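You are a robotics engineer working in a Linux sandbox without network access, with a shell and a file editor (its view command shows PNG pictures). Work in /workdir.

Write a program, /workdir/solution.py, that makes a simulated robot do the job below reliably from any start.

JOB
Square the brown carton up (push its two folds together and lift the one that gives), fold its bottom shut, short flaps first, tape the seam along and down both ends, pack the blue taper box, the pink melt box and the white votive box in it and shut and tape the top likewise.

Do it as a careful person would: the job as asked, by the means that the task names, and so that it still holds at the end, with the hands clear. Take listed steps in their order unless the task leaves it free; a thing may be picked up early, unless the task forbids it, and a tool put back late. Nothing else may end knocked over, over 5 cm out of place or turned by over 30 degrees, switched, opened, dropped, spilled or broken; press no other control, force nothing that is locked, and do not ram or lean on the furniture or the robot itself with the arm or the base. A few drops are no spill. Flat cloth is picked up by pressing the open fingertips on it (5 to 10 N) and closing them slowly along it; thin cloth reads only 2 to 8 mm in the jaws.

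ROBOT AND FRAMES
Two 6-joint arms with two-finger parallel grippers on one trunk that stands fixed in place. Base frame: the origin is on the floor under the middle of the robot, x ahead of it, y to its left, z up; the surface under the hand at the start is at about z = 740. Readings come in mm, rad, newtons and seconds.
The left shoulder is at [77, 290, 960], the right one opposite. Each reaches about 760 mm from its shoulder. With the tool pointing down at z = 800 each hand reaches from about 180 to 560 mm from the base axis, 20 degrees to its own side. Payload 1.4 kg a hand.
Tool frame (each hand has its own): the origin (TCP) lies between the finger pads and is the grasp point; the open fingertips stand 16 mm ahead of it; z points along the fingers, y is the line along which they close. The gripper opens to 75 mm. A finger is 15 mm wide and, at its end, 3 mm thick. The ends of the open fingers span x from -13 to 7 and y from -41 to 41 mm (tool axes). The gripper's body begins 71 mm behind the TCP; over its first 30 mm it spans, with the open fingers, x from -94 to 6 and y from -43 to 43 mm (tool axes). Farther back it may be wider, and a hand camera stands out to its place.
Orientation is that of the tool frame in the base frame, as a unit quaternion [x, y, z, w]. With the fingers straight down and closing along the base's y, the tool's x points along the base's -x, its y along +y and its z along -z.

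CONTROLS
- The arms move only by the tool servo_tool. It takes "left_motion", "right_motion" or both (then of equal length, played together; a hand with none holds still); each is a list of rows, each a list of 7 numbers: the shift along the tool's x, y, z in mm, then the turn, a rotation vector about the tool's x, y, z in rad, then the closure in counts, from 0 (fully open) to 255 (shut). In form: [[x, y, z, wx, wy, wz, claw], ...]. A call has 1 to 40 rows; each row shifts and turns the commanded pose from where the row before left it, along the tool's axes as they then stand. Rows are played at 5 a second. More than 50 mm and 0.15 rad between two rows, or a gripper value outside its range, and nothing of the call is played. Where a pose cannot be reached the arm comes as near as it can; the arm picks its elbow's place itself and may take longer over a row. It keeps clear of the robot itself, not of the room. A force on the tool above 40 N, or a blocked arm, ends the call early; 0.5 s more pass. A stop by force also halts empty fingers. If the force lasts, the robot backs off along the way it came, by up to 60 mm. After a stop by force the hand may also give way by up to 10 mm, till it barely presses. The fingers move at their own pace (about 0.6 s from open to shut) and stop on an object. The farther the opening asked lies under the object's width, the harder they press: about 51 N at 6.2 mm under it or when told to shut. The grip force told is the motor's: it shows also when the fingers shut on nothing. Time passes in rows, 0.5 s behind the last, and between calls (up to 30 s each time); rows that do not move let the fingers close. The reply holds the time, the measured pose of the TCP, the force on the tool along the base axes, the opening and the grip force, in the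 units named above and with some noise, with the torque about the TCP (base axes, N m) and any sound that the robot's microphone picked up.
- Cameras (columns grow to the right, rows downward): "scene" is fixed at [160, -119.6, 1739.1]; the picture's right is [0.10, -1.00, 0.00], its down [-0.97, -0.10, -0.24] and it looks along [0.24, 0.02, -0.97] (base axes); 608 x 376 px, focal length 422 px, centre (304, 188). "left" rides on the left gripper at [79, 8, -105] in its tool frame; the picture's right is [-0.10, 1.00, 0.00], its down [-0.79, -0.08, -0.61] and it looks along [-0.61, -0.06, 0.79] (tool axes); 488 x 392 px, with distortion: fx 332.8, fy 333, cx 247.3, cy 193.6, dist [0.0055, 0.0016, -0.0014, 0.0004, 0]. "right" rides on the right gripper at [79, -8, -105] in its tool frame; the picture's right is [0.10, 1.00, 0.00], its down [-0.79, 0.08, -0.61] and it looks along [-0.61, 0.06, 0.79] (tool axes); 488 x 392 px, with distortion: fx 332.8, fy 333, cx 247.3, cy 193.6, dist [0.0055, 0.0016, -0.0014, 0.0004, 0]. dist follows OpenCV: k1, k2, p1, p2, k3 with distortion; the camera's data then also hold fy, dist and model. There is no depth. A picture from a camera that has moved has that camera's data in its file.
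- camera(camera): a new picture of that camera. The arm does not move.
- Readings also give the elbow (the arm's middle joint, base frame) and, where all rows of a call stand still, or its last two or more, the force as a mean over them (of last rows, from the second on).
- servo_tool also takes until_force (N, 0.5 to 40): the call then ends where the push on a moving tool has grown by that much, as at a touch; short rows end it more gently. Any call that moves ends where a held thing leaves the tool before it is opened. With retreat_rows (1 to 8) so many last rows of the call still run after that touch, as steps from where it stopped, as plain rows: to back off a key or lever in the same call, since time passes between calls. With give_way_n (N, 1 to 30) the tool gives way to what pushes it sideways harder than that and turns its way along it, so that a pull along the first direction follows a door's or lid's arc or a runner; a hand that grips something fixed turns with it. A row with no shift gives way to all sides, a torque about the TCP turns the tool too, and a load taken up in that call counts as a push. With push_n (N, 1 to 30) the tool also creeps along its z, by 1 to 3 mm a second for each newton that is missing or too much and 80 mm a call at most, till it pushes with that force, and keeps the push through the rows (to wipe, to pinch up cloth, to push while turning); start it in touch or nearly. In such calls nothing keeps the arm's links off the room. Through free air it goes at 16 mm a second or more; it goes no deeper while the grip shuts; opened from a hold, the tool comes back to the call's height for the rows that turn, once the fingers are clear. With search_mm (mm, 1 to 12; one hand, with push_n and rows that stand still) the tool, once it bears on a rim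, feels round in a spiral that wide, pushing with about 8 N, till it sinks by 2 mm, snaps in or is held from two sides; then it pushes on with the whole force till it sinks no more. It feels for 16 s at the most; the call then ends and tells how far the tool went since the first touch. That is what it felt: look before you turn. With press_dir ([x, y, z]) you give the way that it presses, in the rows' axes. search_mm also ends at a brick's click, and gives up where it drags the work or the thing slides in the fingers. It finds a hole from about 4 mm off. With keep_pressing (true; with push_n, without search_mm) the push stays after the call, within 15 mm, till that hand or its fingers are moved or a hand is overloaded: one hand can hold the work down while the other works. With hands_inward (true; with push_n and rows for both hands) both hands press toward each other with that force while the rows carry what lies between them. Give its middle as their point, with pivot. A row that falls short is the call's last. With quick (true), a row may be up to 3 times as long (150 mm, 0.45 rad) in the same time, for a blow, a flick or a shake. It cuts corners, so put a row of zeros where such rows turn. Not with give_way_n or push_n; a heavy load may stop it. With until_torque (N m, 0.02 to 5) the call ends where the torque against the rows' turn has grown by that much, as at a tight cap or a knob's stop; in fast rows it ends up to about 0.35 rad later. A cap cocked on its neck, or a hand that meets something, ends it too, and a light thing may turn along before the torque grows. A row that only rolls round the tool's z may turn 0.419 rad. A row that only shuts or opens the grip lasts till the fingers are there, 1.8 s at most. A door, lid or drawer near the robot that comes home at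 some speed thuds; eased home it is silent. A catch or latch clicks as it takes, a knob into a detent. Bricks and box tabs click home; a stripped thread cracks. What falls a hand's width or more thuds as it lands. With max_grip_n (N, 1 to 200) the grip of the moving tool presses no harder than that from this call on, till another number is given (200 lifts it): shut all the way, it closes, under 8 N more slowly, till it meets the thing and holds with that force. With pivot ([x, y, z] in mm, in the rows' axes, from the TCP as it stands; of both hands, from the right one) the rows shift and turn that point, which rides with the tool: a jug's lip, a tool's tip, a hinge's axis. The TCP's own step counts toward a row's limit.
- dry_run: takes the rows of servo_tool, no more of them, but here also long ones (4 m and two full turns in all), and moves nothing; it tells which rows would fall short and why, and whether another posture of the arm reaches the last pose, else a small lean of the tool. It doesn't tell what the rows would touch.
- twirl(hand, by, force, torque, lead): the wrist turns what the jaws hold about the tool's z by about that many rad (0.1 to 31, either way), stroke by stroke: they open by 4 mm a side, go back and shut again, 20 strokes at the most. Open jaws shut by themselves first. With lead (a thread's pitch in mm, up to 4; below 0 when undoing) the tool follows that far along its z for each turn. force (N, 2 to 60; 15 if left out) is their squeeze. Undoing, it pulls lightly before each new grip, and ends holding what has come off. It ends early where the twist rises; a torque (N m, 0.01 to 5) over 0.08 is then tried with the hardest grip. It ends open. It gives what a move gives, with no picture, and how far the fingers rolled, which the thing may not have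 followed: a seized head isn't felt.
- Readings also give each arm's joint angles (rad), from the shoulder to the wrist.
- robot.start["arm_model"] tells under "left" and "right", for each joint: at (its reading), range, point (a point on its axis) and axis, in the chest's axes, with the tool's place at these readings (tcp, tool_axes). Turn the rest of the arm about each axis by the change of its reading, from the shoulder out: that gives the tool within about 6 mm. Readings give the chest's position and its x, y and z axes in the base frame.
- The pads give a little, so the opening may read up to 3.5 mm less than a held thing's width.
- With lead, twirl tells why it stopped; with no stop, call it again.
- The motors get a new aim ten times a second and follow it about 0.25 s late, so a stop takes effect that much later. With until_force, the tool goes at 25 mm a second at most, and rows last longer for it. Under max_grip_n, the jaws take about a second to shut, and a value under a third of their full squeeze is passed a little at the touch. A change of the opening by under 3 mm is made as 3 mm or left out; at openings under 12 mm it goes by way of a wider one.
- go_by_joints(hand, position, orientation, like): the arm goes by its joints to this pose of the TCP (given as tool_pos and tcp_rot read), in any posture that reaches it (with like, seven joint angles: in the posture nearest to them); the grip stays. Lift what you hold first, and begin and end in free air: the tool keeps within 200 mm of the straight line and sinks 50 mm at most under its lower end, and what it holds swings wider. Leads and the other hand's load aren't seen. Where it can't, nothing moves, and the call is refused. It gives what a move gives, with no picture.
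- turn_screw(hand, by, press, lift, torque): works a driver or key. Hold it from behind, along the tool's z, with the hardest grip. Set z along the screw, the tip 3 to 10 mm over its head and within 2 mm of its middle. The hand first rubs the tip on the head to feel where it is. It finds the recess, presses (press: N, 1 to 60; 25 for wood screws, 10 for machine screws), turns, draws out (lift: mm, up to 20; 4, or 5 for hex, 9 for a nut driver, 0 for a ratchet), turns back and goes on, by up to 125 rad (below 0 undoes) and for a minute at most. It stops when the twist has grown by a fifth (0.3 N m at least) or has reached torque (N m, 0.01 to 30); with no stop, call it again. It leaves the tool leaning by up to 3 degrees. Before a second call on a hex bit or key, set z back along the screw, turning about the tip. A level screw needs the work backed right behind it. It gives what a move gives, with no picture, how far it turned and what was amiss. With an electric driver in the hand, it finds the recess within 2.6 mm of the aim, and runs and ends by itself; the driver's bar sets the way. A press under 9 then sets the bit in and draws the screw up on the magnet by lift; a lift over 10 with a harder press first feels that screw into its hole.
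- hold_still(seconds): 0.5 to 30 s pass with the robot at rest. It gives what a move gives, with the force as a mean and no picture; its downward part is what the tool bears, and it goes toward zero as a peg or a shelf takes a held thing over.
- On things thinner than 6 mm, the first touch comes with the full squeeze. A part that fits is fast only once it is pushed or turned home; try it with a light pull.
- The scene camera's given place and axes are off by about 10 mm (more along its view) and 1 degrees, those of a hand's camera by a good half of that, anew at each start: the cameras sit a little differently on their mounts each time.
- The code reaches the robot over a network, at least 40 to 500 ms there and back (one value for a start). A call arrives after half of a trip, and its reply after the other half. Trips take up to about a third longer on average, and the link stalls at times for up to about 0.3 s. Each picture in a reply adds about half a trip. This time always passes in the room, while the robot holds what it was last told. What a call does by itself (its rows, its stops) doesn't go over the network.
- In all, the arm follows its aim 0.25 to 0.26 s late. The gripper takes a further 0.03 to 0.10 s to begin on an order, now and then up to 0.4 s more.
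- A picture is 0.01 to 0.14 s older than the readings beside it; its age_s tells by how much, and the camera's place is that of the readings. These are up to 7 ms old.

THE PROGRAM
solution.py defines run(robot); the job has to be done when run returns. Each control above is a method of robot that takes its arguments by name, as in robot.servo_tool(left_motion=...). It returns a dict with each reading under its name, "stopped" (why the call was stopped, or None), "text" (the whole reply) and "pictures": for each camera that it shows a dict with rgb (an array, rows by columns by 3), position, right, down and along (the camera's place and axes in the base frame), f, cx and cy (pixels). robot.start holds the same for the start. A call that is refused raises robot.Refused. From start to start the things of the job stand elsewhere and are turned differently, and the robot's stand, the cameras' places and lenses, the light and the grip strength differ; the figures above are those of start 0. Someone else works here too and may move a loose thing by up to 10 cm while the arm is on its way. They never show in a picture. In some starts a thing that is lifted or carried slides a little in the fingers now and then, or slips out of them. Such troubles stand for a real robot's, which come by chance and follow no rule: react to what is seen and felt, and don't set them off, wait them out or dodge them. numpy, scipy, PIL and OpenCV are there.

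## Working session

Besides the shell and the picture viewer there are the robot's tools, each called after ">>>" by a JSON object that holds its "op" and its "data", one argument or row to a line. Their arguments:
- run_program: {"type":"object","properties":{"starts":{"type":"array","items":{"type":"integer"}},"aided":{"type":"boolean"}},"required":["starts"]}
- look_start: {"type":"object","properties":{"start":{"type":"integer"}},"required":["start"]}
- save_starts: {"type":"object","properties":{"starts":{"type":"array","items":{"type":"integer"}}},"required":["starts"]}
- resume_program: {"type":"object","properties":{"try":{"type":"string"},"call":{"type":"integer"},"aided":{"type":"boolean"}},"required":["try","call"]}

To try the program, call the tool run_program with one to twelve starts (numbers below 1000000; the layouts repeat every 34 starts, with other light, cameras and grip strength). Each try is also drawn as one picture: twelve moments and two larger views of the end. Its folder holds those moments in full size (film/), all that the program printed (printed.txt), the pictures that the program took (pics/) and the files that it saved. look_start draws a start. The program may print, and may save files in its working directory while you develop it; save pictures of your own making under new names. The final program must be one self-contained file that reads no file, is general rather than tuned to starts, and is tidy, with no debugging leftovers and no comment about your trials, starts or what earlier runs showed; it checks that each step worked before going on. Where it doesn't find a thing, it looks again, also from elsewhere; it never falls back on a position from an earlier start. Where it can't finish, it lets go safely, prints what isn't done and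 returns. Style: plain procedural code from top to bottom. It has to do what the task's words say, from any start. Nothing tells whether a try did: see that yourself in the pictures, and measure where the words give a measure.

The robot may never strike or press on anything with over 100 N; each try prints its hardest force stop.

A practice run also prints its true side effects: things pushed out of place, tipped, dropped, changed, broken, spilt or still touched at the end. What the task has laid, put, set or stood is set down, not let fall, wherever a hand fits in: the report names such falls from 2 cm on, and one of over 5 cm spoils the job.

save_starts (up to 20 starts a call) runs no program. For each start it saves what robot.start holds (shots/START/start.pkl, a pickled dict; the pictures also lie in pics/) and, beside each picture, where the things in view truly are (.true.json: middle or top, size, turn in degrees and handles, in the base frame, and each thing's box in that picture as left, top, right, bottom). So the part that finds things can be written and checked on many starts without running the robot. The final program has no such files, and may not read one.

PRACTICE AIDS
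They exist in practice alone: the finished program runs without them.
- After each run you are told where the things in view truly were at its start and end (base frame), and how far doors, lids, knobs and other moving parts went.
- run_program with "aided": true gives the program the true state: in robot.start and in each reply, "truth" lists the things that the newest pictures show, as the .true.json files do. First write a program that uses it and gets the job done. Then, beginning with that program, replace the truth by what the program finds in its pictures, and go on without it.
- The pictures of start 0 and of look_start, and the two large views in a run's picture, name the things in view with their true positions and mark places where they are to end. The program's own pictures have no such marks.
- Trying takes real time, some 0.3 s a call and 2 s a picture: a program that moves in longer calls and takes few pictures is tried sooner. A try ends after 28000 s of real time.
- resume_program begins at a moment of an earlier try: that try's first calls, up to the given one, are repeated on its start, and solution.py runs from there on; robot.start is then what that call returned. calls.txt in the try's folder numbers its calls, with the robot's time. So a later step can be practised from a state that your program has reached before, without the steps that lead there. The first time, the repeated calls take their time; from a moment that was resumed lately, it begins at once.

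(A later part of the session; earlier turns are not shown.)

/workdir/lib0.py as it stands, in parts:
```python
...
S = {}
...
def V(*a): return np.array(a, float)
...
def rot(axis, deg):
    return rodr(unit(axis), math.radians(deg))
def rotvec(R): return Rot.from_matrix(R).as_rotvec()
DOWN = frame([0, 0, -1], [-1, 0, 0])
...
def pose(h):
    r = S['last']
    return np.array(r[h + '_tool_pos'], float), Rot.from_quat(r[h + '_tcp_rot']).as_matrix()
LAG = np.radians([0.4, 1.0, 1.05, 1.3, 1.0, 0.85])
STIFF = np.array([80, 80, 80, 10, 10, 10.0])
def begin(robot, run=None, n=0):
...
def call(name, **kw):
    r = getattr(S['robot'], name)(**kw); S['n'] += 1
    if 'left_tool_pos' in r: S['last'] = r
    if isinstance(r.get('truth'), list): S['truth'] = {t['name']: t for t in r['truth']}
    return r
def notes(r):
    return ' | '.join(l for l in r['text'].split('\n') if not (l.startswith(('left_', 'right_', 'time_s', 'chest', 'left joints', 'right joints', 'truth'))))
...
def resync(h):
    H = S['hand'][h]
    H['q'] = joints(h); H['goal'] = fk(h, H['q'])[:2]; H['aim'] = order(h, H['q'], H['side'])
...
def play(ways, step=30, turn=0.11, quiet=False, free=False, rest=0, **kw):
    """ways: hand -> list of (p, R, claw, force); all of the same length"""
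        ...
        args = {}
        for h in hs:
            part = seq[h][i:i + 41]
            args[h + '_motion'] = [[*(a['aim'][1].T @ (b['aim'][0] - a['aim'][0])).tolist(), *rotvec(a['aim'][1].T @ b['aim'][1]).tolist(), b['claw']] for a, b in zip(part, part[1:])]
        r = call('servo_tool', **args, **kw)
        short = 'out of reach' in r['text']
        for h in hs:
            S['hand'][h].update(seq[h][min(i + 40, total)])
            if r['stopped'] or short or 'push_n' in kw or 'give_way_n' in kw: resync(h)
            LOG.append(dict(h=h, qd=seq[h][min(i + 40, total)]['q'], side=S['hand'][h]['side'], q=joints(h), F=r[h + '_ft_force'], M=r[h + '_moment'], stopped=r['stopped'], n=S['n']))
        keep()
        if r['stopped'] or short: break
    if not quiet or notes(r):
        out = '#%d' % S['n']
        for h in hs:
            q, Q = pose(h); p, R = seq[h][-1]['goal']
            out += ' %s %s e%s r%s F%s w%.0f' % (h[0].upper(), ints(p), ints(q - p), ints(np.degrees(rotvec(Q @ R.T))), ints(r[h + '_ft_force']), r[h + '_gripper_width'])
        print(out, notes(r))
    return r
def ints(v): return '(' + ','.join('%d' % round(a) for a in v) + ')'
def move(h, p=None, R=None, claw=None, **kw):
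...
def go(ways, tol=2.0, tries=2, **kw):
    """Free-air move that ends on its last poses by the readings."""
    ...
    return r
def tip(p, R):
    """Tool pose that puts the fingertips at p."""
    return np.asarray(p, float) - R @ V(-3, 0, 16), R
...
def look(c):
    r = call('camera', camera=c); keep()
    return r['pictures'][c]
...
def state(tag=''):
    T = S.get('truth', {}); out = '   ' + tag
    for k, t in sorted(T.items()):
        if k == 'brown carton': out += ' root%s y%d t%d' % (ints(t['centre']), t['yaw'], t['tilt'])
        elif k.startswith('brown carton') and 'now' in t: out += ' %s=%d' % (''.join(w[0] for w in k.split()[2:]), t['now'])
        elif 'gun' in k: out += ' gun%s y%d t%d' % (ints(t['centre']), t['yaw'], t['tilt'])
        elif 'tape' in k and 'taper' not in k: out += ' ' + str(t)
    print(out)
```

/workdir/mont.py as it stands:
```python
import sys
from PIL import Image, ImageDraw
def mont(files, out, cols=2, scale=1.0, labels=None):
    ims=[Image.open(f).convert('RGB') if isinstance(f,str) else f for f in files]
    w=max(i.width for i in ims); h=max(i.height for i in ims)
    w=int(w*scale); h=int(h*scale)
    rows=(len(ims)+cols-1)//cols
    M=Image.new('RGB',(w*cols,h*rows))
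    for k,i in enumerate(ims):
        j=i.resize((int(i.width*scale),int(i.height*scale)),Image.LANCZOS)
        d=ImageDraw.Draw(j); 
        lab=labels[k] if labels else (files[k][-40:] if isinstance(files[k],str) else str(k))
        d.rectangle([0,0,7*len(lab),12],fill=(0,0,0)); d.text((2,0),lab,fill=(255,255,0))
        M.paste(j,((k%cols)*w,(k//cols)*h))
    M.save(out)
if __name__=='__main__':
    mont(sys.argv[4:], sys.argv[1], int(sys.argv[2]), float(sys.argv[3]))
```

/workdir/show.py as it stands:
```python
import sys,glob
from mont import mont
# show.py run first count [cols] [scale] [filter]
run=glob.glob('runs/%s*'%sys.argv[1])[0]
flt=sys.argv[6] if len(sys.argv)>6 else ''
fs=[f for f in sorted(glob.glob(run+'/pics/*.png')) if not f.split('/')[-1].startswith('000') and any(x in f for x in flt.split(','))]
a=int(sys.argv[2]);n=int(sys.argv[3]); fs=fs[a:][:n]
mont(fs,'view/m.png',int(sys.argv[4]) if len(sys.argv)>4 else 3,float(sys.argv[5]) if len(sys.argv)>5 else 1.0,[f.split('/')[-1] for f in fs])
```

>>> {"op": "run_program", "data": {
  "starts": [0],
  "aided": true
}}

```text
start 0: the program ran to its end; ended at 47 s after 35 calls; force stops 0; side effects: none; picture: runs/009_start0/film.png
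truly, at the start (base frame, mm): brown carton middle [378.0, -105.0, 742.0], turned -90.0 degrees; blue taper box middle [374.0, 208.0, 753.0], turned 2.0 degrees; brown carton inside top [333.0, -105.0, 818.0], turned -90.0 degrees; pink melt box middle [308.0, 113.0, 757.0], turned 13.0 degrees; white votive box middle [562.0, 83.0, 760.0], turned 116.0 degrees; brown carton left bottom flap middle [293.0, -75.0, 748.0], turned to 0.0 degrees (shut 90.0, open 0.0); brown carton front bottom flap middle [289.0, -105.0, 742.0], turned to 0.0 degrees (shut 90.0, open 0.0); brown carton left wall middle [378.0, -75.0, 748.0], turned to 2.0 degrees (shut 90.0, open 0.0); brown carton back bottom flap middle [289.0, -255.0, 751.0], turned to 0.0 degrees (shut 90.0, open 0.0); purple wax rosette middle [348.0, 286.0, 766.0], turned 132.0 degrees; brown carton back wall middle [378.0, -255.0, 751.0], turned to 178.0 degrees (shut 90.0, open 0.0); brown carton left top flap middle [463.0, -75.0, 748.0], turned to 0.0 degrees (shut 90.0, open 0.0); teal wax rosette middle [408.0, 286.0, 766.0], turned -154.0 degrees; brown carton front top flap middle [467.0, -105.0, 742.0], turned to 0.0 degrees (shut 90.0, open 0.0); brown carton back top flap middle [467.0, -255.0, 751.0], turned to 0.0 degrees (shut 90.0, open 0.0); pink wax bloom middle [348.0, 344.0, 766.0], turned 95.0 degrees
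truly, at the end (base frame, mm): brown carton middle [378.0, -82.0, 742.0], turned -90.0 degrees; blue taper box middle [374.0, 208.0, 753.0], turned 2.0 degrees; brown carton inside top [333.0, -82.0, 818.0], turned -90.0 degrees; pink melt box middle [308.0, 113.0, 757.0], turned 13.0 degrees; white votive box middle [562.0, 83.0, 760.0], turned 116.0 degrees; brown carton left wall middle [378.0, -52.0, 748.0], turned to 2.0 degrees (shut 90.0, open 0.0); brown carton left bottom flap middle [293.0, -52.0, 748.0], turned to 0.2 degrees (shut 90.0, open 0.0); brown carton left top flap middle [463.0, -52.0, 748.0], turned to 0.2 degrees (shut 90.0, open 0.0); brown carton front bottom flap middle [289.0, -82.0, 742.0], turned to 0.2 degrees (shut 90.0, open 0.0); brown carton front top flap middle [467.0, -82.0, 742.0], turned to 0.2 degrees (shut 90.0, open 0.0); brown carton right wall middle [378.0, -263.0, 744.0], turned to 2.0 degrees (shut 90.0, open 0.0); brown carton back wall middle [378.0, -232.0, 751.0], turned to 178.0 degrees (shut 90.0, open 0.0); brown carton back bottom flap middle [289.0, -232.0, 751.0], turned to 0.4 degrees (shut 90.0, open 0.0); brown carton back top flap middle [467.0, -232.0, 751.0], turned to 0.4 degrees (shut 90.0, open 0.0); green tape gun middle [412.0, -493.0, 769.0], turned 6.0 degrees; plant board middle [408.0, 315.0, 750.0], turned -90.0 degrees
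truly, parts that move: brown carton left bottom flap turns from 90 (shut) to 0 (open) degrees: 0 at the start, 0 to 0.2 on the way, 0.2 at the end; brown carton front bottom flap turns from 90 (shut) to 0 (open) degrees: 0 at the start, 0 to 0.2 on the way, 0.2 at the end; brown carton left wall turns from 90 (shut) to 0 (open) degrees: 2 at the start, 2 to 2 on the way, 2 at the end; brown carton back bottom flap turns from 90 (shut) to 0 (open) degrees: 0 at the start, 0 to 0.4 on the way, 0.4 at the end; brown carton back wall turns from 90 (shut) to 0 (open) degrees: 178 at the start, 178 to 178 on the way, 178 at the end; brown carton left top flap turns from 90 (shut) to 0 (open) degrees: 0 at the start, 0 to 0.2 on the way, 0.2 at the end; brown carton front top flap turns from 90 (shut) to 0 (open) degrees: 0 at the start, 0 to 0.2 on the way, 0.2 at the end; brown carton back top flap turns from 90 (shut) to 0 (open) degrees: 0 at the start, 0 to 0.4 on the way, 0.4 at the end
,756) e(-3,0,1) r(0,0,0) F(-4,8,2) w0 R (375,-369,755) e(0,8,-1) r(1,0,0) F(4,-5,1) w0 
#10 L (375,7,756) e(-3,-1,2) r(0,0,0) F(-1,9,3) w0 R (375,-369,755) e(0,9,-1) r(1,0,0) F(6,-9,1) w0 
#11 L (375,7,756) e(-3,-2,2) r(0,0,0) F(0,13,3) w0 R (375,-369,755) e(-1,10,-1) r(2,0,0) F(2,-13,1) w0 
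    root(378,-100,742) y-90 t0 bbf=0 btf=0 bw=178 fbf=0 ftf=0 lbf=0 ltf=0 lw=2 rbf=0 rw=2 gun(412,-493,769) y6 t0
#14 L (375,7,756) e(-3,-2,2) r(0,0,0) F(0,13,5) w0 R (375,-367,765) e(-1,8,-7) r(2,0,0) F(2,-13,-3) w0 
   4 root(378,-100,742) y-90 t0 bbf=0 btf=0 bw=178 fbf=0 ftf=0 lbf=0 ltf=0 lw=2 rbf=0 rw=2 gun(412,-493,769) y6 t0
#16 L (375,7,756) e(-3,-2,2) r(0,0,0) F(1,14,4) w0 R (375,-366,775) e(-1,8,-5) r(2,1,0) F(0,-12,-3) w0 
   8 root(378,-100,746) y-90 t2 bbf=0 btf=0 bw=178 fbf=0 ftf=0 lbf=0 ltf=0 lw=2 rbf=0 rw=2 gun(412,-493,769) y6 t0
#18 L (375,7,756) e(-3,-2,2) r(0,0,0) F(0,12,3) w0 R (375,-361,794) e(-2,5,-2) r(2,1,0) F(0,-12,-3) w0 
   16 root(377,-100,752) y-90 t6 bbf=0 btf=0 bw=178 fbf=0 ftf=0 lbf=0 ltf=0 lw=2 rbf=0 rw=2 gun(412,-493,769) y6 t0
#20 L (375,7,756) e(-3,0,1) r(0,0,0) F(1,4,4) w0 R (375,-347,825) e(3,-6,-4) r(-1,-1,0) F(0,-8,-2) w0 
   30 root(379,-99,761) y-89 t10 bbf=0 btf=0 bw=178 fbf=0 ftf=0 lbf=0 ltf=0 lw=2 rbf=0 rw=2 gun(412,-493,769) y6 t0
#22 L (375,7,756) e(-3,0,1) r(0,0,0) F(0,4,5) w0 R (375,-324,854) e(7,-20,-2) r(-4,-2,0) F(0,-11,0) w0 
   45 root(380,-97,770) y-89 t16 bbf=0 btf=0 bw=178 fbf=0 ftf=0 lbf=0 ltf=0 lw=2 rbf=0 rw=2 gun(412,-493,769) y6 t0
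#24 L (375,7,756) e(-3,0,1) r(0,0,0) F(-1,6,4) w0 R (375,-293,877) e(12,-40,2) r(-8,-3,0) F(0,-14,2) w0 
   60 root(381,-95,777) y-88 t20 bbf=0 btf=0 bw=178 fbf=0 ftf=0 lbf=0 ltf=0 lw=2 rbf=0 rw=2 gun(412,-493,769) y6 t0
#26 L (375,7,756) e(-3,3,1) r(1,1,0) F(-1,7,6) w0 R (375,-257,891) e(17,-62,5) r(-13,-5,0) F(1,-20,6) w0 
   75 root(383,-90,782) y-87 t23 bbf=0 btf=0 bw=178 fbf=0 ftf=0 lbf=0 ltf=0 lw=2 rbf=0 rw=2 gun(412,-493,769) y6 t0
#28 L (375,7,756) e(-3,8,1) r(2,1,1) F(0,6,7) w0 R (375,-219,895) e(30,-86,12) r(-19,-8,-1) F(2,-24,10) w0 
   90 root(386,-83,786) y-85 t25 bbf=0 btf=0 bw=178 fbf=0 ftf=0 lbf=0 ltf=0 lw=2 rbf=0 rw=2 gun(412,-493,769) y6 t0
#32 L (375,27,761) e(-1,3,-3) r(1,0,0) F(4,-3,1) w0 R (375,-334,915) e(0,-1,0) r(-1,0,0) F(-5,2,0) w0 
    root(378,-82,742) y-90 t0 bbf=0 btf=0 bw=178 fbf=0 ftf=0 lbf=0 ltf=0 lw=2 rbf=0 rw=2 gun(412,-493,769) y6 t0
    root(378,-82,742) y-90 t0 bbf=0 btf=0 bw=178 fbf=0 ftf=0 lbf=0 ltf=0 lw=2 rbf=0 rw=2 gun(412,-493,769) y6 t0
```

```bash
cd /workdir; cat > body.py <<'EOF'
TIP = V(-3, 0, 16)
def run(robot):
    begin(robot)
    RL = rot(X, -25) @ DOWN; RR = rot(X, -8) @ DOWN
    go({'left': [(*tip([378, 20, 850], RL), 255)], 'right': [(*tip([378, -380, 850], RR), 255)]})
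    go({'left': [tip([378, 20, 755], RL)], 'right': [tip([378, -380, 755], RR)]})
    play({'left': [tip([378, 20, 738], RL)], 'right': [tip([378, -380, 738], RR)]}, step=8, quiet=True)
    def both(l, r, fl, fr, RR=RR):
        return play({'left': [(*tip(l, RL), None, (V(*fl), TIP))], 'right': [(*tip(r, RR), None, (V(*fr), TIP))]}, step=6, rest=1)
    for f in (0, 6, 12):
        both([378, 4, 740], [378, -366, 740], [0, -f, -1], [0, f, -1])
    look('left'); look('right'); state()
    for f in (18, 24):
        both([378, 4, 740], [378, -366, 740], [0, -f, -1], [0, f, 0]); state()
    for z, f in ((750, 24), (765, 24), (780, 24), (780, 30)):
        both([378, 4, 740], [378, -364, z], [0, -f, -1], [0, f, f * -(z - 740) / 360]); state()
        if S['truth']['brown carton left wall']['now'] > 8: break
    look('left'); look('right'); look('scene'); state()
EOF
cat lib0.py body.py > solution.py
```

```text
(no output)
```

>>> {"op": "run_program", "data": {
  "starts": [0],
  "aided": true
}}

```text
start 0: the program ran to its end; ended at 22 s after 21 calls; force stops 0; side effects: carton is still touched; carton back is still touched; carton left is still touched; picture: runs/010_start0/film.png
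truly, at the start (base frame, mm): brown carton middle [378.0, -105.0, 742.0], turned -90.0 degrees; blue taper box middle [374.0, 208.0, 753.0], turned 2.0 degrees; brown carton inside top [333.0, -105.0, 818.0], turned -90.0 degrees; pink melt box middle [308.0, 113.0, 757.0], turned 13.0 degrees; white votive box middle [562.0, 83.0, 760.0], turned 116.0 degrees; brown carton left bottom flap middle [293.0, -75.0, 748.0], turned to 0.0 degrees (shut 90.0, open 0.0); brown carton front bottom flap middle [289.0, -105.0, 742.0], turned to 0.0 degrees (shut 90.0, open 0.0); brown carton left wall middle [378.0, -75.0, 748.0], turned to 2.0 degrees (shut 90.0, open 0.0); brown carton back bottom flap middle [289.0, -255.0, 751.0], turned to 0.0 degrees (shut 90.0, open 0.0); purple wax rosette middle [348.0, 286.0, 766.0], turned 132.0 degrees; brown carton back wall middle [378.0, -255.0, 751.0], turned to 178.0 degrees (shut 90.0, open 0.0); brown carton left top flap middle [463.0, -75.0, 748.0], turned to 0.0 degrees (shut 90.0, open 0.0); teal wax rosette middle [408.0, 286.0, 766.0], turned -154.0 degrees; brown carton front top flap middle [467.0, -105.0, 742.0], turned to 0.0 degrees (shut 90.0, open 0.0); brown carton back top flap middle [467.0, -255.0, 751.0], turned to 0.0 degrees (shut 90.0, open 0.0); pink wax bloom middle [348.0, 344.0, 766.0], turned 95.0 degrees
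truly, at the end (base frame, mm): brown carton middle [379.0, -104.0, 753.0], turned -90.0 degrees; blue taper box middle [374.0, 208.0, 753.0], turned 2.0 degrees; brown carton inside top [334.0, -96.0, 830.0], turned -90.0 degrees; pink melt box middle [308.0, 113.0, 757.0], turned 13.0 degrees; white votive box middle [562.0, 83.0, 760.0], turned 116.0 degrees; brown carton right wall middle [380.0, -283.0, 776.0], turned to 2.0 degrees (shut 90.0, open 0.0); brown carton left wall middle [378.0, -74.0, 757.0], turned to 2.0 degrees (shut 90.0, open 0.0); brown carton back wall middle [380.0, -252.0, 779.0], turned to 178.0 degrees (shut 90.0, open 0.0); brown carton right bottom flap middle [295.0, -284.0, 776.0], turned to -0.0 degrees (shut 90.0, open 0.0); brown carton left bottom flap middle [294.0, -74.0, 757.0], turned to 0.0 degrees (shut 90.0, open 0.0); brown carton left top flap middle [463.0, -73.0, 757.0], turned to 0.0 degrees (shut 90.0, open 0.0); brown carton back bottom flap middle [291.0, -253.0, 779.0], turned to 0.0 degrees (shut 90.0, open 0.0); brown carton back top flap middle [469.0, -251.0, 779.0], turned to 0.0 degrees (shut 90.0, open 0.0); brown carton front bottom flap middle [290.0, -105.0, 753.0], turned to 0.0 degrees (shut 90.0, open 0.0); green tape gun middle [412.0, -493.0, 769.0], turned 6.0 degrees; brown carton front top flap middle [468.0, -103.0, 753.0], turned to 0.0 degrees (shut 90.0, open 0.0)
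truly, parts that move: brown carton left bottom flap turns from 90 (shut) to 0 (open) degrees: 0 at the start, 0 to 0 on the way, 0 at the end; brown carton front bottom flap turns from 90 (shut) to 0 (open) degrees: 0 at the start, 0 to 0 on the way, 0 at the end; brown carton left wall turns from 90 (shut) to 0 (open) degrees: 2 at the start, 2 to 2 on the way, 2 at the end; brown carton back bottom flap turns from 90 (shut) to 0 (open) degrees: 0 at the start, 0 to 0 on the way, 0 at the end; brown carton back wall turns from 90 (shut) to 0 (open) degrees: 178 at the start, 178 to 178 on the way, 178 at the end; brown carton left top flap turns from 90 (shut) to 0 (open) degrees: 0 at the start, 0 to 0 on the way, 0 at the end; brown carton front top flap turns from 90 (shut) to 0 (open) degrees: 0 at the start, 0 to 0 on the way, 0 at the end; brown carton back top flap turns from 90 (shut) to 0 (open) degrees: 0 at the start, 0 to 0 on the way, 0 at the end
#8 L (375,11,755) e(-3,14,1) r(3,1,1) F(-6,6,6) w0 R (375,-364,756) e(1,-6,1) r(-1,0,0) F(4,-3,0) w0 
#9 L (375,11,755) e(-1,-5,4) r(0,0,0) F(-4,8,3) w0 R (375,-364,756) e(1,2,1) r(1,0,0) F(3,-8,-1) w0 
#10 L (375,11,755) e(0,-7,5) r(0,0,-1) F(-3,11,4) w0 R (375,-364,756) e(1,4,1) r(1,0,0) F(3,-13,0) w0 
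    root(378,-106,742) y-90 t0 bbf=0 btf=0 bw=178 fbf=0 lbf=0 ltf=0 lw=2 rbf=0 gun(412,-493,769) y6 t0
#13 L (375,11,755) e(-1,-8,5) r(0,0,-1) F(-4,17,2) w0 R (375,-364,756) e(1,6,0) r(1,0,0) F(4,-17,-2) w0 
    root(378,-105,742) y-90 t0 bbf=0 btf=0 bw=178 fbf=0 lbf=0 ltf=0 lw=2 rbf=0 gun(412,-493,769) y6 t0
#14 L (375,11,755) e(-1,-10,6) r(-1,0,-1) F(1,20,3) w0 R (375,-364,756) e(-1,8,0) r(2,0,0) F(4,-23,-1) w0 
    root(377,-105,742) y-90 t0 bbf=0 btf=0 bw=178 fbf=0 lbf=0 ltf=0 lw=2 rbf=0 gun(412,-493,769) y6 t0
#15 L (375,11,755) e(-1,-10,6) r(-1,0,-1) F(0,22,3) w0 R (375,-362,766) e(1,6,-3) r(2,0,0) F(1,-24,-3) w0 
    root(378,-105,743) y-90 t1 bbf=0 btf=0 bw=178 fbf=0 lbf=0 ltf=0 lw=2 rbf=0 gun(412,-493,769) y6 t0
#16 L (375,11,755) e(-1,-9,6) r(-1,0,-1) F(1,21,4) w0 R (375,-362,781) e(2,7,-4) r(2,0,0) F(0,-24,-2) w0 
    root(378,-105,748) y-90 t3 bbf=0 btf=0 bw=178 fbf=0 lbf=0 ltf=0 lw=2 rbf=0 gun(412,-493,769) y6 t0
#17 L (375,11,755) e(-1,-9,6) r(-1,0,-1) F(1,20,3) w0 R (375,-362,796) e(2,9,-4) r(3,0,0) F(1,-24,0) w0 
    root(378,-104,752) y-90 t6 bbf=0 btf=0 bw=178 fbf=0 lbf=0 ltf=0 lw=2 rbf=0 gun(412,-493,769) y6 t0
#18 L (375,11,755) e(-1,-11,6) r(-1,0,-1) F(1,27,4) w0 R (375,-362,796) e(4,11,-1) r(3,-1,0) F(-1,-28,2) w0 
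    root(379,-104,753) y-90 t6 bbf=0 btf=0 bw=178 fbf=0 lbf=0 ltf=0 lw=2 rbf=0 gun(412,-493,769) y6 t0
    root(379,-104,753) y-90 t6 bbf=0 btf=0 bw=178 fbf=0 ftf=0 lbf=0 ltf=0 lw=2 rbf=0 rw=2 gun(412,-493,769) y6 t0
```

```bash
cd /workdir; python3 show.py 010 0 4 2 1.6
```

```text
(no output)
```

View /workdir/view/m.png

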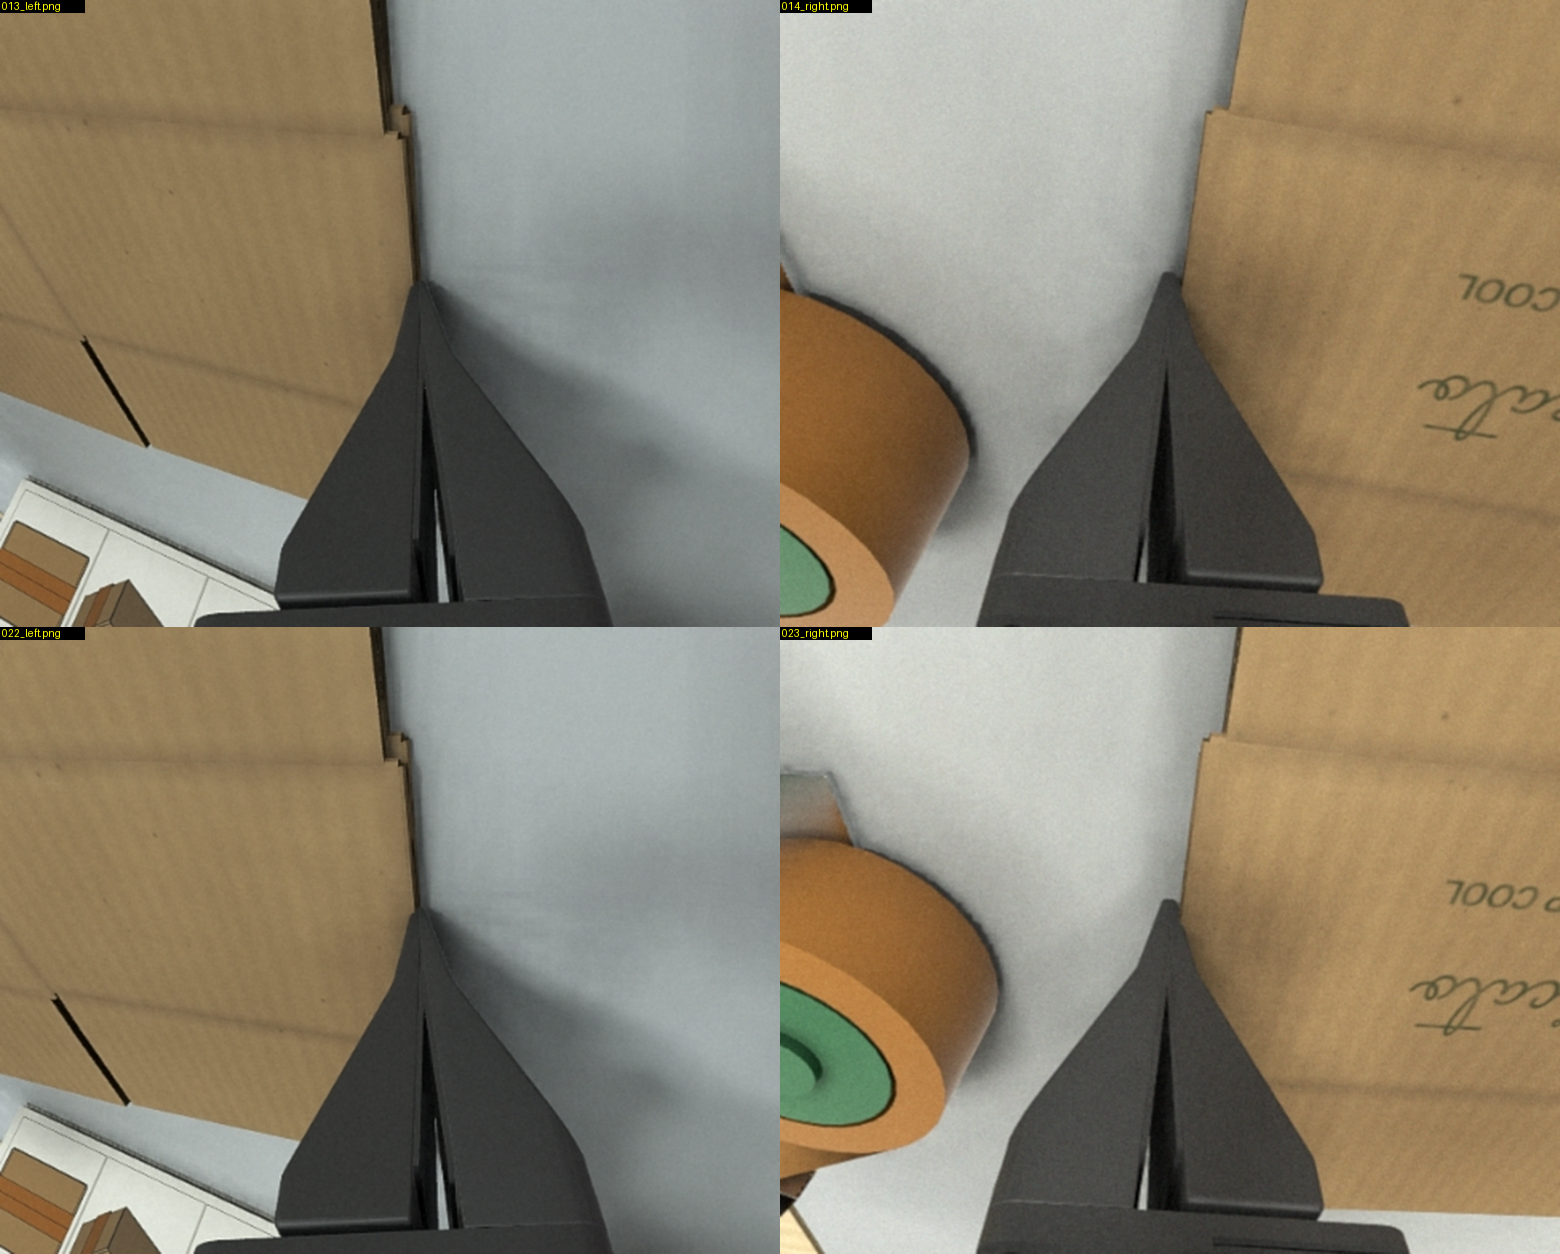

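```bash
cd /workdir; cat > body.py <<'EOF'
TIP = V(-3, 0, 16)
def run(robot):
    begin(robot)
    RL = rot(X, -11) @ DOWN; RR = rot(X, 6) @ DOWN
    go({'left': [(*tip([378, 20, 850], RL), 255)], 'right': [(*tip([378, -380, 850], RR), 255)]})
    go({'left': [tip([378, 20, 755], RL)], 'right': [tip([378, -380, 755], RR)]})
    play({'left': [tip([378, 20, 738], RL)], 'right': [tip([378, -380, 738], RR)]}, step=8, quiet=True)
    def both(l, r, fl, fr, al=-11, ar=6, **kw):
        return play({'left': [(*tip(l, rot(X, al) @ DOWN), None, (V(*fl), TIP))], 'right': [(*tip(r, rot(X, ar) @ DOWN), None, (V(*fr), TIP))]}, step=6, rest=1, **kw)
    def opened():
        t = S['truth']['brown carton left wall']; print('   lw', t['now'], S['truth']['brown carton']['tilt'])
        return t['now'] > 8
    for f in (0, 6, 12):
        both([378, 4, 740], [378, -366, 740], [0, -f, -1], [0, f, -1], quiet=True)
    look('scene')
    for z, f, al, ar in ((755, 14, -11, 6), (770, 18, -12, 5), (770, 24, -13, 5), (770, 30, -14, 6), (770, 35, -14, 6), (770, 35, -18, 10), (770, 35, -10, 10), (770, 35, -10, 2), (770, 35, -18, 2)):
        both([378, 4, 740], [378, -364, z], [0, -f, -1], [0, f, f * -(z - 740) / 360], al, ar)
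        if opened(): break
    look('left'); look('right'); look('scene'); state()
EOF
cat lib0.py body.py > solution.py
```

```text
(no output)
```

>>> {"op": "run_program", "data": {
  "starts": [0],
  "aided": true
}}

```text
start 0: the program ran to its end; ended at 32 s after 23 calls; force stops 1, the hardest at 40 N; side effects: none; picture: runs/011_start0/film.png
truly, at the start (base frame, mm): brown carton middle [378.0, -105.0, 742.0], turned -90.0 degrees; blue taper box middle [374.0, 208.0, 753.0], turned 2.0 degrees; brown carton inside top [333.0, -105.0, 818.0], turned -90.0 degrees; pink melt box middle [308.0, 113.0, 757.0], turned 13.0 degrees; white votive box middle [562.0, 83.0, 760.0], turned 116.0 degrees; brown carton left bottom flap middle [293.0, -75.0, 748.0], turned to 0.0 degrees (shut 90.0, open 0.0); brown carton front bottom flap middle [289.0, -105.0, 742.0], turned to 0.0 degrees (shut 90.0, open 0.0); brown carton left wall middle [378.0, -75.0, 748.0], turned to 2.0 degrees (shut 90.0, open 0.0); brown carton back bottom flap middle [289.0, -255.0, 751.0], turned to 0.0 degrees (shut 90.0, open 0.0); purple wax rosette middle [348.0, 286.0, 766.0], turned 132.0 degrees; brown carton back wall middle [378.0, -255.0, 751.0], turned to 178.0 degrees (shut 90.0, open 0.0); brown carton left top flap middle [463.0, -75.0, 748.0], turned to 0.0 degrees (shut 90.0, open 0.0); teal wax rosette middle [408.0, 286.0, 766.0], turned -154.0 degrees; brown carton front top flap middle [467.0, -105.0, 742.0], turned to 0.0 degrees (shut 90.0, open 0.0); brown carton back top flap middle [467.0, -255.0, 751.0], turned to 0.0 degrees (shut 90.0, open 0.0); pink wax bloom middle [348.0, 344.0, 766.0], turned 95.0 degrees
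truly, at the end (base frame, mm): blue taper box middle [374.0, 210.0, 753.0], turned 1.0 degrees; brown carton inside top [216.0, -51.0, 819.0], turned -38.0 degrees; pink melt box middle [297.0, 154.0, 757.0], turned -21.0 degrees; white votive box middle [562.0, 83.0, 760.0], turned 116.0 degrees; brown carton left wall middle [220.0, 3.0, 748.0], turned to 2.0 degrees (shut 90.0, open 0.0); brown carton front bottom flap middle [189.0, -86.0, 742.0], turned to 0.0 degrees (shut 90.0, open 0.0); brown carton left bottom flap middle [168.0, -64.0, 748.0], turned to 0.4 degrees (shut 90.0, open 0.0); brown carton front top flap middle [298.0, 55.0, 742.0], turned to -0.2 degrees (shut 90.0, open 0.0); brown carton left top flap middle [272.0, 70.0, 748.0], turned to 0.6 degrees (shut 90.0, open 0.0); brown carton back wall middle [362.0, -108.0, 751.0], turned to 178.0 degrees (shut 90.0, open 0.0); brown carton back bottom flap middle [307.0, -178.0, 751.0], turned to 0.1 degrees (shut 90.0, open 0.0); brown carton right wall middle [386.0, -126.0, 744.0], turned to 2.0 degrees (shut 90.0, open 0.0); brown carton back top flap middle [417.0, -38.0, 751.0], turned to 0.2 degrees (shut 90.0, open 0.0); brown carton right bottom flap middle [334.0, -193.0, 744.0], turned to 0.0 degrees (shut 90.0, open 0.0); green tape gun middle [412.0, -493.0, 769.0], turned 6.0 degrees; brown carton right top flap middle [438.0, -59.0, 745.0], turned to -0.1 degrees (shut 90.0, open 0.0)
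truly, parts that move: brown carton left bottom flap turns from 90 (shut) to 0 (open) degrees: 0 at the start, 0 to 0.4 on the way, 0.4 at the end; brown carton front bottom flap turns from 90 (shut) to 0 (open) degrees: 0 at the start, 0 to 0.3 on the way, 0 at the end; brown carton left wall turns from 90 (shut) to 0 (open) degrees: 2 at the start, 2 to 2.1 on the way, 2 at the end; brown carton back bottom flap turns from 90 (shut) to 0 (open) degrees: 0 at the start, 0 to 0.1 on the way, 0.1 at the end; brown carton back wall turns from 90 (shut) to 0 (open) degrees: 178 at the start, 177.9 to 178 on the way, 178 at the end; brown carton left top flap turns from 90 (shut) to 0 (open) degrees: 0 at the start, 0 to 0.6 on the way, 0.6 at the end; brown carton front top flap turns from 90 (shut) to 0 (open) degrees: 0 at the start, -0.2 to 0.3 on the way, -0.2 at the end; brown carton back top flap turns from 90 (shut) to 0 (open) degrees: 0 at the start, 0 to 0.2 on the way, 0.2 at the end
#12 L (375,7,756) e(-2,-8,6) r(-1,0,0) F(-3,16,2) w0 R (375,-366,771) e(1,4,-4) r(1,0,0) F(1,-15,-2) w0 
   lw 2.0 2
#13 L (375,7,756) e(-1,-9,7) r(-2,0,0) F(6,12,3) w0 R (375,-365,786) e(2,6,-5) r(2,0,0) F(0,-18,-2) w0 
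   lw 2.0 4
#14 L (375,8,756) e(-1,-6,6) r(-1,0,-1) F(1,0,2) w0 R (375,-365,786) e(2,1,-3) r(1,0,0) F(0,-2,-1) w0 stops so far: 1 | stopped in row 3 (left hand): the arm was blocked (hand on something outside); the commanded pose is now the measured one
   lw 2.0 4
#15 L (375,8,756) e(-2,-5,6) r(0,0,-1) F(0,0,1) w0 R (375,-366,786) e(-1,2,-3) r(1,1,0) F(0,-2,-1) w0 stops so far: 2 | stopped in row 7 (right hand): the arm was blocked (hand on something outside); the commanded pose is now the measured one
   lw 2.0 4
#16 L (375,8,756) e(-11,-3,6) r(-1,2,-2) F(0,2,0) w0 R (375,-366,786) e(-2,5,-3) r(1,1,0) F(0,-3,0) w0 stops so far: 3 | stopped in row 8 (right hand): the arm was blocked (hand on something outside); the commanded pose is now the measured one
   lw 2.1 4
#17 L (375,9,755) e(-20,-1,6) r(2,3,-3) F(0,2,0) w0 R (375,-367,786) e(-3,10,6) r(0,1,3) F(1,-3,0) w0 stops so far: 4 | stopped in row 8 (right hand): the arm was blocked (hand on something outside); the commanded pose is now the measured one
   lw 2.1 6
#18 L (375,7,756) e(-37,-2,6) r(-3,6,-4) F(3,0,2) w0 R (375,-367,786) e(15,9,1) r(0,-3,2) F(-1,-2,0) w0 stops so far: 5, the hardest at 40 N | stopped in row 7 (left hand): the force on the tool passed its limit at 40 N (the readings are from after the stop); the commanded pose is now the measured one
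   lw 2.1 5
#19 L (375,7,756) e(-53,-5,7) r(-5,9,-3) F(0,1,-1) w0 R (375,-365,786) e(36,13,14) r(8,-7,4) F(-1,-2,0) w0 stops so far: 6, the hardest at 40 N | stopped in row 9 (left hand): the arm was blocked (hand on something outside); the commanded pose is now the measured one
   lw 2.1 7
#20 L (375,9,755) e(-103,-79,47) r(-13,15,-10) F(-2,1,1) w0 R (375,-365,786) e(68,70,24) r(24,-15,5) F(0,-2,-1) w0 stops so far: 7, the hardest at 40 N | stopped in row 8 (left hand): the arm was blocked (hand on something outside); the commanded pose is now the measured one
   lw 2.0 0
    bbf=0 btf=0 bw=178 fbf=0 ftf=0 lbf=0 ltf=0 lw=2 rbf=0 rtf=0 rw=2 gun(412,-493,769) y6 t0
```

```bash
cd /workdir; python3 - <<'EOF'
s=open('lib0.py').read()
s=s.replace("            if r['stopped'] or short or 'push_n' in kw or 'give_way_n' in kw: resync(h)\n","            if r['stopped'] or short or 'push_n' in kw or 'give_way_n' in kw: resync(h)\n            if 'is now the measured' in r['text']: S['hand'][h]['aim'] = pose(h); S['hand'][h]['side'] = np.zeros(6)\n")
s=s.replace("def tip(p, R):","TIP = V(-3, 0, 16)\ndef push(p, R, f=None, claw=None):\n    return (*tip(p, R), claw, None if f is None else (np.asarray(f, float), TIP))\ndef tip(p, R):")
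s=s.replace("    print(out)\n","    print(out)\ndef ang(n): return S['truth'].get('brown carton ' + n, {}).get('now')\n")
open('lib0.py','w').write(s)
EOF
cat > body.py <<'EOF'
def run(robot):
    begin(robot)
    RL = rot(Y, -30) @ rot(Z, -90) @ DOWN; RR = rot(X, 15) @ DOWN
    go({'left': [push([235, -100, 860], RL, claw=255)], 'right': [push([378, -380, 850], RR, claw=255)]})
    go({'left': [push([235, -100, 755], RL)], 'right': [push([378, -380, 755], RR)]})
    play({'left': [push([235, -100, 738], RL, [0, 0, -2])], 'right': [push([378, -380, 738], RR)]}, step=8)
    z0 = (pose('left')[0] + pose('left')[1] @ TIP)[2]; print('table', z0)
    look('left'); look('scene')
    go({'left': [push([235, -100, z0 + 15], RL)]})
    go({'left': [push([240, -100, z0 + 7], RL)]}, tol=1)
    print(pose('left')[0] + pose('left')[1] @ TIP)
    play({'left': [push([262, -100, z0 + 6.5], RL)]}, step=3, rest=1); state()
    look('left')
    play({'left': [push([262, -100, z0 + 2], RL, [0, 0, -8])]}, step=3, rest=1); state()
    look('left')
    x = S['truth']['brown carton']['centre'][0]
    for a in (0, 4, 8, 16, 30):
        t = math.radians(a); f = 4
        play({'right': [push([x, -215 - 148 * math.cos(t), 740 + 145 * math.sin(t)], RR, [0, f, 0])]}, step=5, rest=1); state(str(a))
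    look('left'); look('right'); look('scene')
    play({'right': [push([x, -390, 830], RR)]}, step=10)
    look('scene'); state()
    call('hold_still', seconds=5); state()
EOF
cat lib0.py body.py > solution.py
```

```text
(no output)
```

>>> {"op": "run_program", "data": {
  "starts": [0],
  "aided": true
}}

```text
start 0: the program ran to its end; ended at 37 s after 28 calls; force stops 0; side effects: none; picture: runs/012_start0/film.png
truly, at the start (base frame, mm): brown carton middle [378.0, -105.0, 742.0], turned -90.0 degrees; blue taper box middle [374.0, 208.0, 753.0], turned 2.0 degrees; brown carton inside top [333.0, -105.0, 818.0], turned -90.0 degrees; pink melt box middle [308.0, 113.0, 757.0], turned 13.0 degrees; white votive box middle [562.0, 83.0, 760.0], turned 116.0 degrees; brown carton left bottom flap middle [293.0, -75.0, 748.0], turned to 0.0 degrees (shut 90.0, open 0.0); brown carton front bottom flap middle [289.0, -105.0, 742.0], turned to 0.0 degrees (shut 90.0, open 0.0); brown carton left wall middle [378.0, -75.0, 748.0], turned to 2.0 degrees (shut 90.0, open 0.0); brown carton back bottom flap middle [289.0, -255.0, 751.0], turned to 0.0 degrees (shut 90.0, open 0.0); purple wax rosette middle [348.0, 286.0, 766.0], turned 132.0 degrees; brown carton back wall middle [378.0, -255.0, 751.0], turned to 178.0 degrees (shut 90.0, open 0.0); brown carton left top flap middle [463.0, -75.0, 748.0], turned to 0.0 degrees (shut 90.0, open 0.0); teal wax rosette middle [408.0, 286.0, 766.0], turned -154.0 degrees; brown carton front top flap middle [467.0, -105.0, 742.0], turned to 0.0 degrees (shut 90.0, open 0.0); brown carton back top flap middle [467.0, -255.0, 751.0], turned to 0.0 degrees (shut 90.0, open 0.0); pink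 wax bloom middle [348.0, 344.0, 766.0], turned 95.0 degrees
truly, at the end (base frame, mm): brown carton middle [379.0, -104.0, 742.0], turned -91.0 degrees; blue taper box middle [374.0, 208.0, 753.0], turned 2.0 degrees; brown carton inside top [335.0, -103.0, 818.0], turned -91.0 degrees; pink melt box middle [308.0, 113.0, 757.0], turned 13.0 degrees; white votive box middle [562.0, 83.0, 760.0], turned 116.0 degrees; brown carton left bottom flap middle [295.0, -73.0, 748.0], turned to 0.0 degrees (shut 90.0, open 0.0); brown carton front bottom flap middle [291.0, -103.0, 742.0], turned to -0.0 degrees (shut 90.0, open 0.0); green tape gun middle [412.0, -493.0, 769.0], turned 6.0 degrees; brown carton right wall middle [377.0, -284.0, 744.0], turned to 2.0 degrees (shut 90.0, open 0.0); brown carton left wall middle [380.0, -74.0, 748.0], turned to 2.0 degrees (shut 90.0, open 0.0); brown carton back wall middle [377.0, -254.0, 751.0], turned to 178.0 degrees (shut 90.0, open 0.0); brown carton right bottom flap middle [292.0, -283.0, 744.0], turned to 0.0 degrees (shut 90.0, open 0.0); brown carton back bottom flap middle [288.0, -253.0, 751.0], turned to 0.0 degrees (shut 90.0, open 0.0); brown carton back top flap middle [466.0, -255.0, 751.0], turned to 0.0 degrees (shut 90.0, open 0.0); brown carton left top flap middle [465.0, -75.0, 748.0], turned to 0.0 degrees (shut 90.0, open 0.0); brown carton front top flap middle [468.0, -105.0, 742.0], turned to -0.0 degrees (shut 90.0, open 0.0)
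truly, parts that move: brown carton left bottom flap turns from 90 (shut) to 0 (open) degrees: 0 at the start, 0 to 0 on the way, 0 at the end; brown carton front bottom flap turns from 90 (shut) to 0 (open) degrees: 0 at the start, 0 to 0 on the way, -0 at the end; brown carton left wall turns from 90 (shut) to 0 (open) degrees: 2 at the start, 2 to 2 on the way, 2 at the end; brown carton back bottom flap turns from 90 (shut) to 0 (open) degrees: 0 at the start, 0 to 0 on the way, 0 at the end; brown carton back wall turns from 90 (shut) to 0 (open) degrees: 178 at the start, 178 to 178 on the way, 178 at the end; brown carton left top flap turns from 90 (shut) to 0 (open) degrees: 0 at the start, 0 to 0 on the way, 0 at the end; brown carton front top flap turns from 90 (shut) to 0 (open) degrees: 0 at the start, 0 to 0 on the way, -0 at the end; brown carton back top flap turns from 90 (shut) to 0 (open) degrees: 0 at the start, 0 to 0 on the way, 0 at the end
#4 L (227,-97,769) e(0,6,64) r(2,0,0) F(0,1,0) w0 R (375,-384,770) e(-4,1,47) r(1,1,0) F(0,0,1) w0 left hand out of reach, approached as far as the arm can: row 2 (row 2: the arm would meet the robot's body; short by 22.0 mm and 0.0 rad)
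#5 L (227,-97,752) e(0,5,81) r(1,0,0) F(0,0,1) w0 R (375,-384,753) e(2,-1,59) r(0,0,0) F(1,0,2) w0 left hand out of reach, approached as far as the arm can: row 1 (row 1: the arm would meet the robot's body; short by 13.0 mm and 0.017 rad)
table 818.5627081159859
[ 239.5 -101.6  830.5]
#14 L (254,-97,839) e(-2,-1,5) r(-1,0,0) F(-2,6,0) w0 
    root(378,-105,742) y-90 t0 bbf=0 btf=0 bw=178 fbf=0 ftf=0 lbf=0 ltf=0 lw=2 gun(412,-493,769) y6 t0
#16 L (254,-97,834) e(-16,8,-27) r(2,5,0) F(-1,0,1) w0 
    root(378,-105,742) y-90 t0 bbf=0 btf=0 bw=178 fbf=0 ftf=0 lbf=0 ltf=0 lw=2 gun(412,-493,769) y6 t0
#18 R (375,-367,755) e(-5,18,5) r(5,1,0) F(0,-2,4) w0 
   0 root(378,-105,745) y-90 t2 bbf=0 btf=0 bw=178 fbf=0 ftf=0 lbf=0 ltf=0 lw=2 gun(412,-493,769) y6 t0
#19 R (375,-367,766) e(-9,20,1) r(5,2,-1) F(-1,-2,-2) w0 
   4 root(379,-104,743) y-91 t0 bbf=0 btf=0 bw=178 fbf=0 ftf=0 lbf=0 ltf=0 lw=2 gun(412,-493,769) y6 t0
#20 R (375,-366,776) e(-7,19,0) r(5,2,0) F(0,-1,-2) w0 
   8 root(379,-104,742) y-91 t0 bbf=0 btf=0 bw=178 fbf=0 ftf=0 lbf=0 ltf=0 lw=2 gun(412,-493,769) y6 t0
#21 R (375,-361,795) e(-9,20,0) r(5,2,0) F(0,-1,-3) w0 
   16 root(379,-104,742) y-91 t0 bbf=0 btf=0 bw=178 fbf=0 ftf=0 lbf=0 ltf=0 lw=2 gun(412,-493,769) y6 t0
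#22 R (375,-347,828) e(-6,18,0) r(5,2,0) F(1,0,-2) w0 
   30 root(379,-104,742) y-91 t0 bbf=0 btf=0 bw=178 fbf=0 ftf=0 lbf=0 ltf=0 lw=2 gun(412,-493,769) y6 t0
#26 R (375,-394,845) e(0,-1,2) r(0,0,0) F(-5,3,0) w0 
    root(379,-104,742) y-91 t0 bbf=0 btf=0 bw=178 fbf=0 lbf=0 ltf=0 lw=2 rbf=0 rtf=0 rw=2 gun(412,-493,769) y6 t0
    root(379,-104,742) y-91 t0 bbf=0 btf=0 bw=178 fbf=0 lbf=0 ltf=0 lw=2 rbf=0 rtf=0 rw=2 gun(412,-493,769) y6 t0
```

```bash
cd /workdir; python3 - <<'EOF'
s=open('lib0.py').read()
s=s.replace("        print(out, notes(r))\n","        print(out, notes(r))\n    if short: raise RuntimeError('short')\n")
s+='''def dry(ways):
    args = {}
    for h, way in ways.items():
        a = S['hand'][h]['aim']; rows = []
        for b in way:
            rows.append([*(a[1].T @ (b[0] - a[0])).tolist(), *rotvec(a[1].T @ b[1]).tolist(), S['hand'][h]['claw']]); a = b
        args[h + '_motion'] = rows
    r = S['robot'].dry_run(**args); S['n'] += 1
    return r['text']
'''
open('lib0.py','w').write(s)
EOF
cat > body.py <<'EOF'
import re
def run(robot):
    begin(robot)
    go({'right': [([300, -400, 950], DOWN)]})
    first = True
    for name, R in (('down', DOWN), ('f30', rot(Y, -30) @ DOWN), ('r90', rot(Z, -90) @ DOWN), ('r90f15', rot(Y, -15) @ rot(Z, -90) @ DOWN), ('r90f30', rot(Y, -30) @ rot(Z, -90) @ DOWN), ('side45', rot(X, -45) @ DOWN), ('side80', rot(X, -80) @ DOWN)):
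        for y in (0, 200):
            out = []
            for z in (760, 820, 880, 940, 1000):
                way = [(V(360, y, 950), R)] + [(V(x, y, z), R) for x in range(360, 60, -10)]
                t = dry({'left': way})
                if first: print(t[:600]); first = False
                m = re.search(r"row (\d+): the arm would meet the robot", t); k = re.search(r"row (\d+): ([a-z0-9 ]{8})", t)
                out.append('%d:%s' % (z, 380 - 10 * int(m.group(1)) if m else ('j%d' % (380 - 10 * int(k.group(1))) if k else '-')))
            print(name, y, *out)
EOF
cat lib0.py body.py > solution.py
```

```text
(no output)
```

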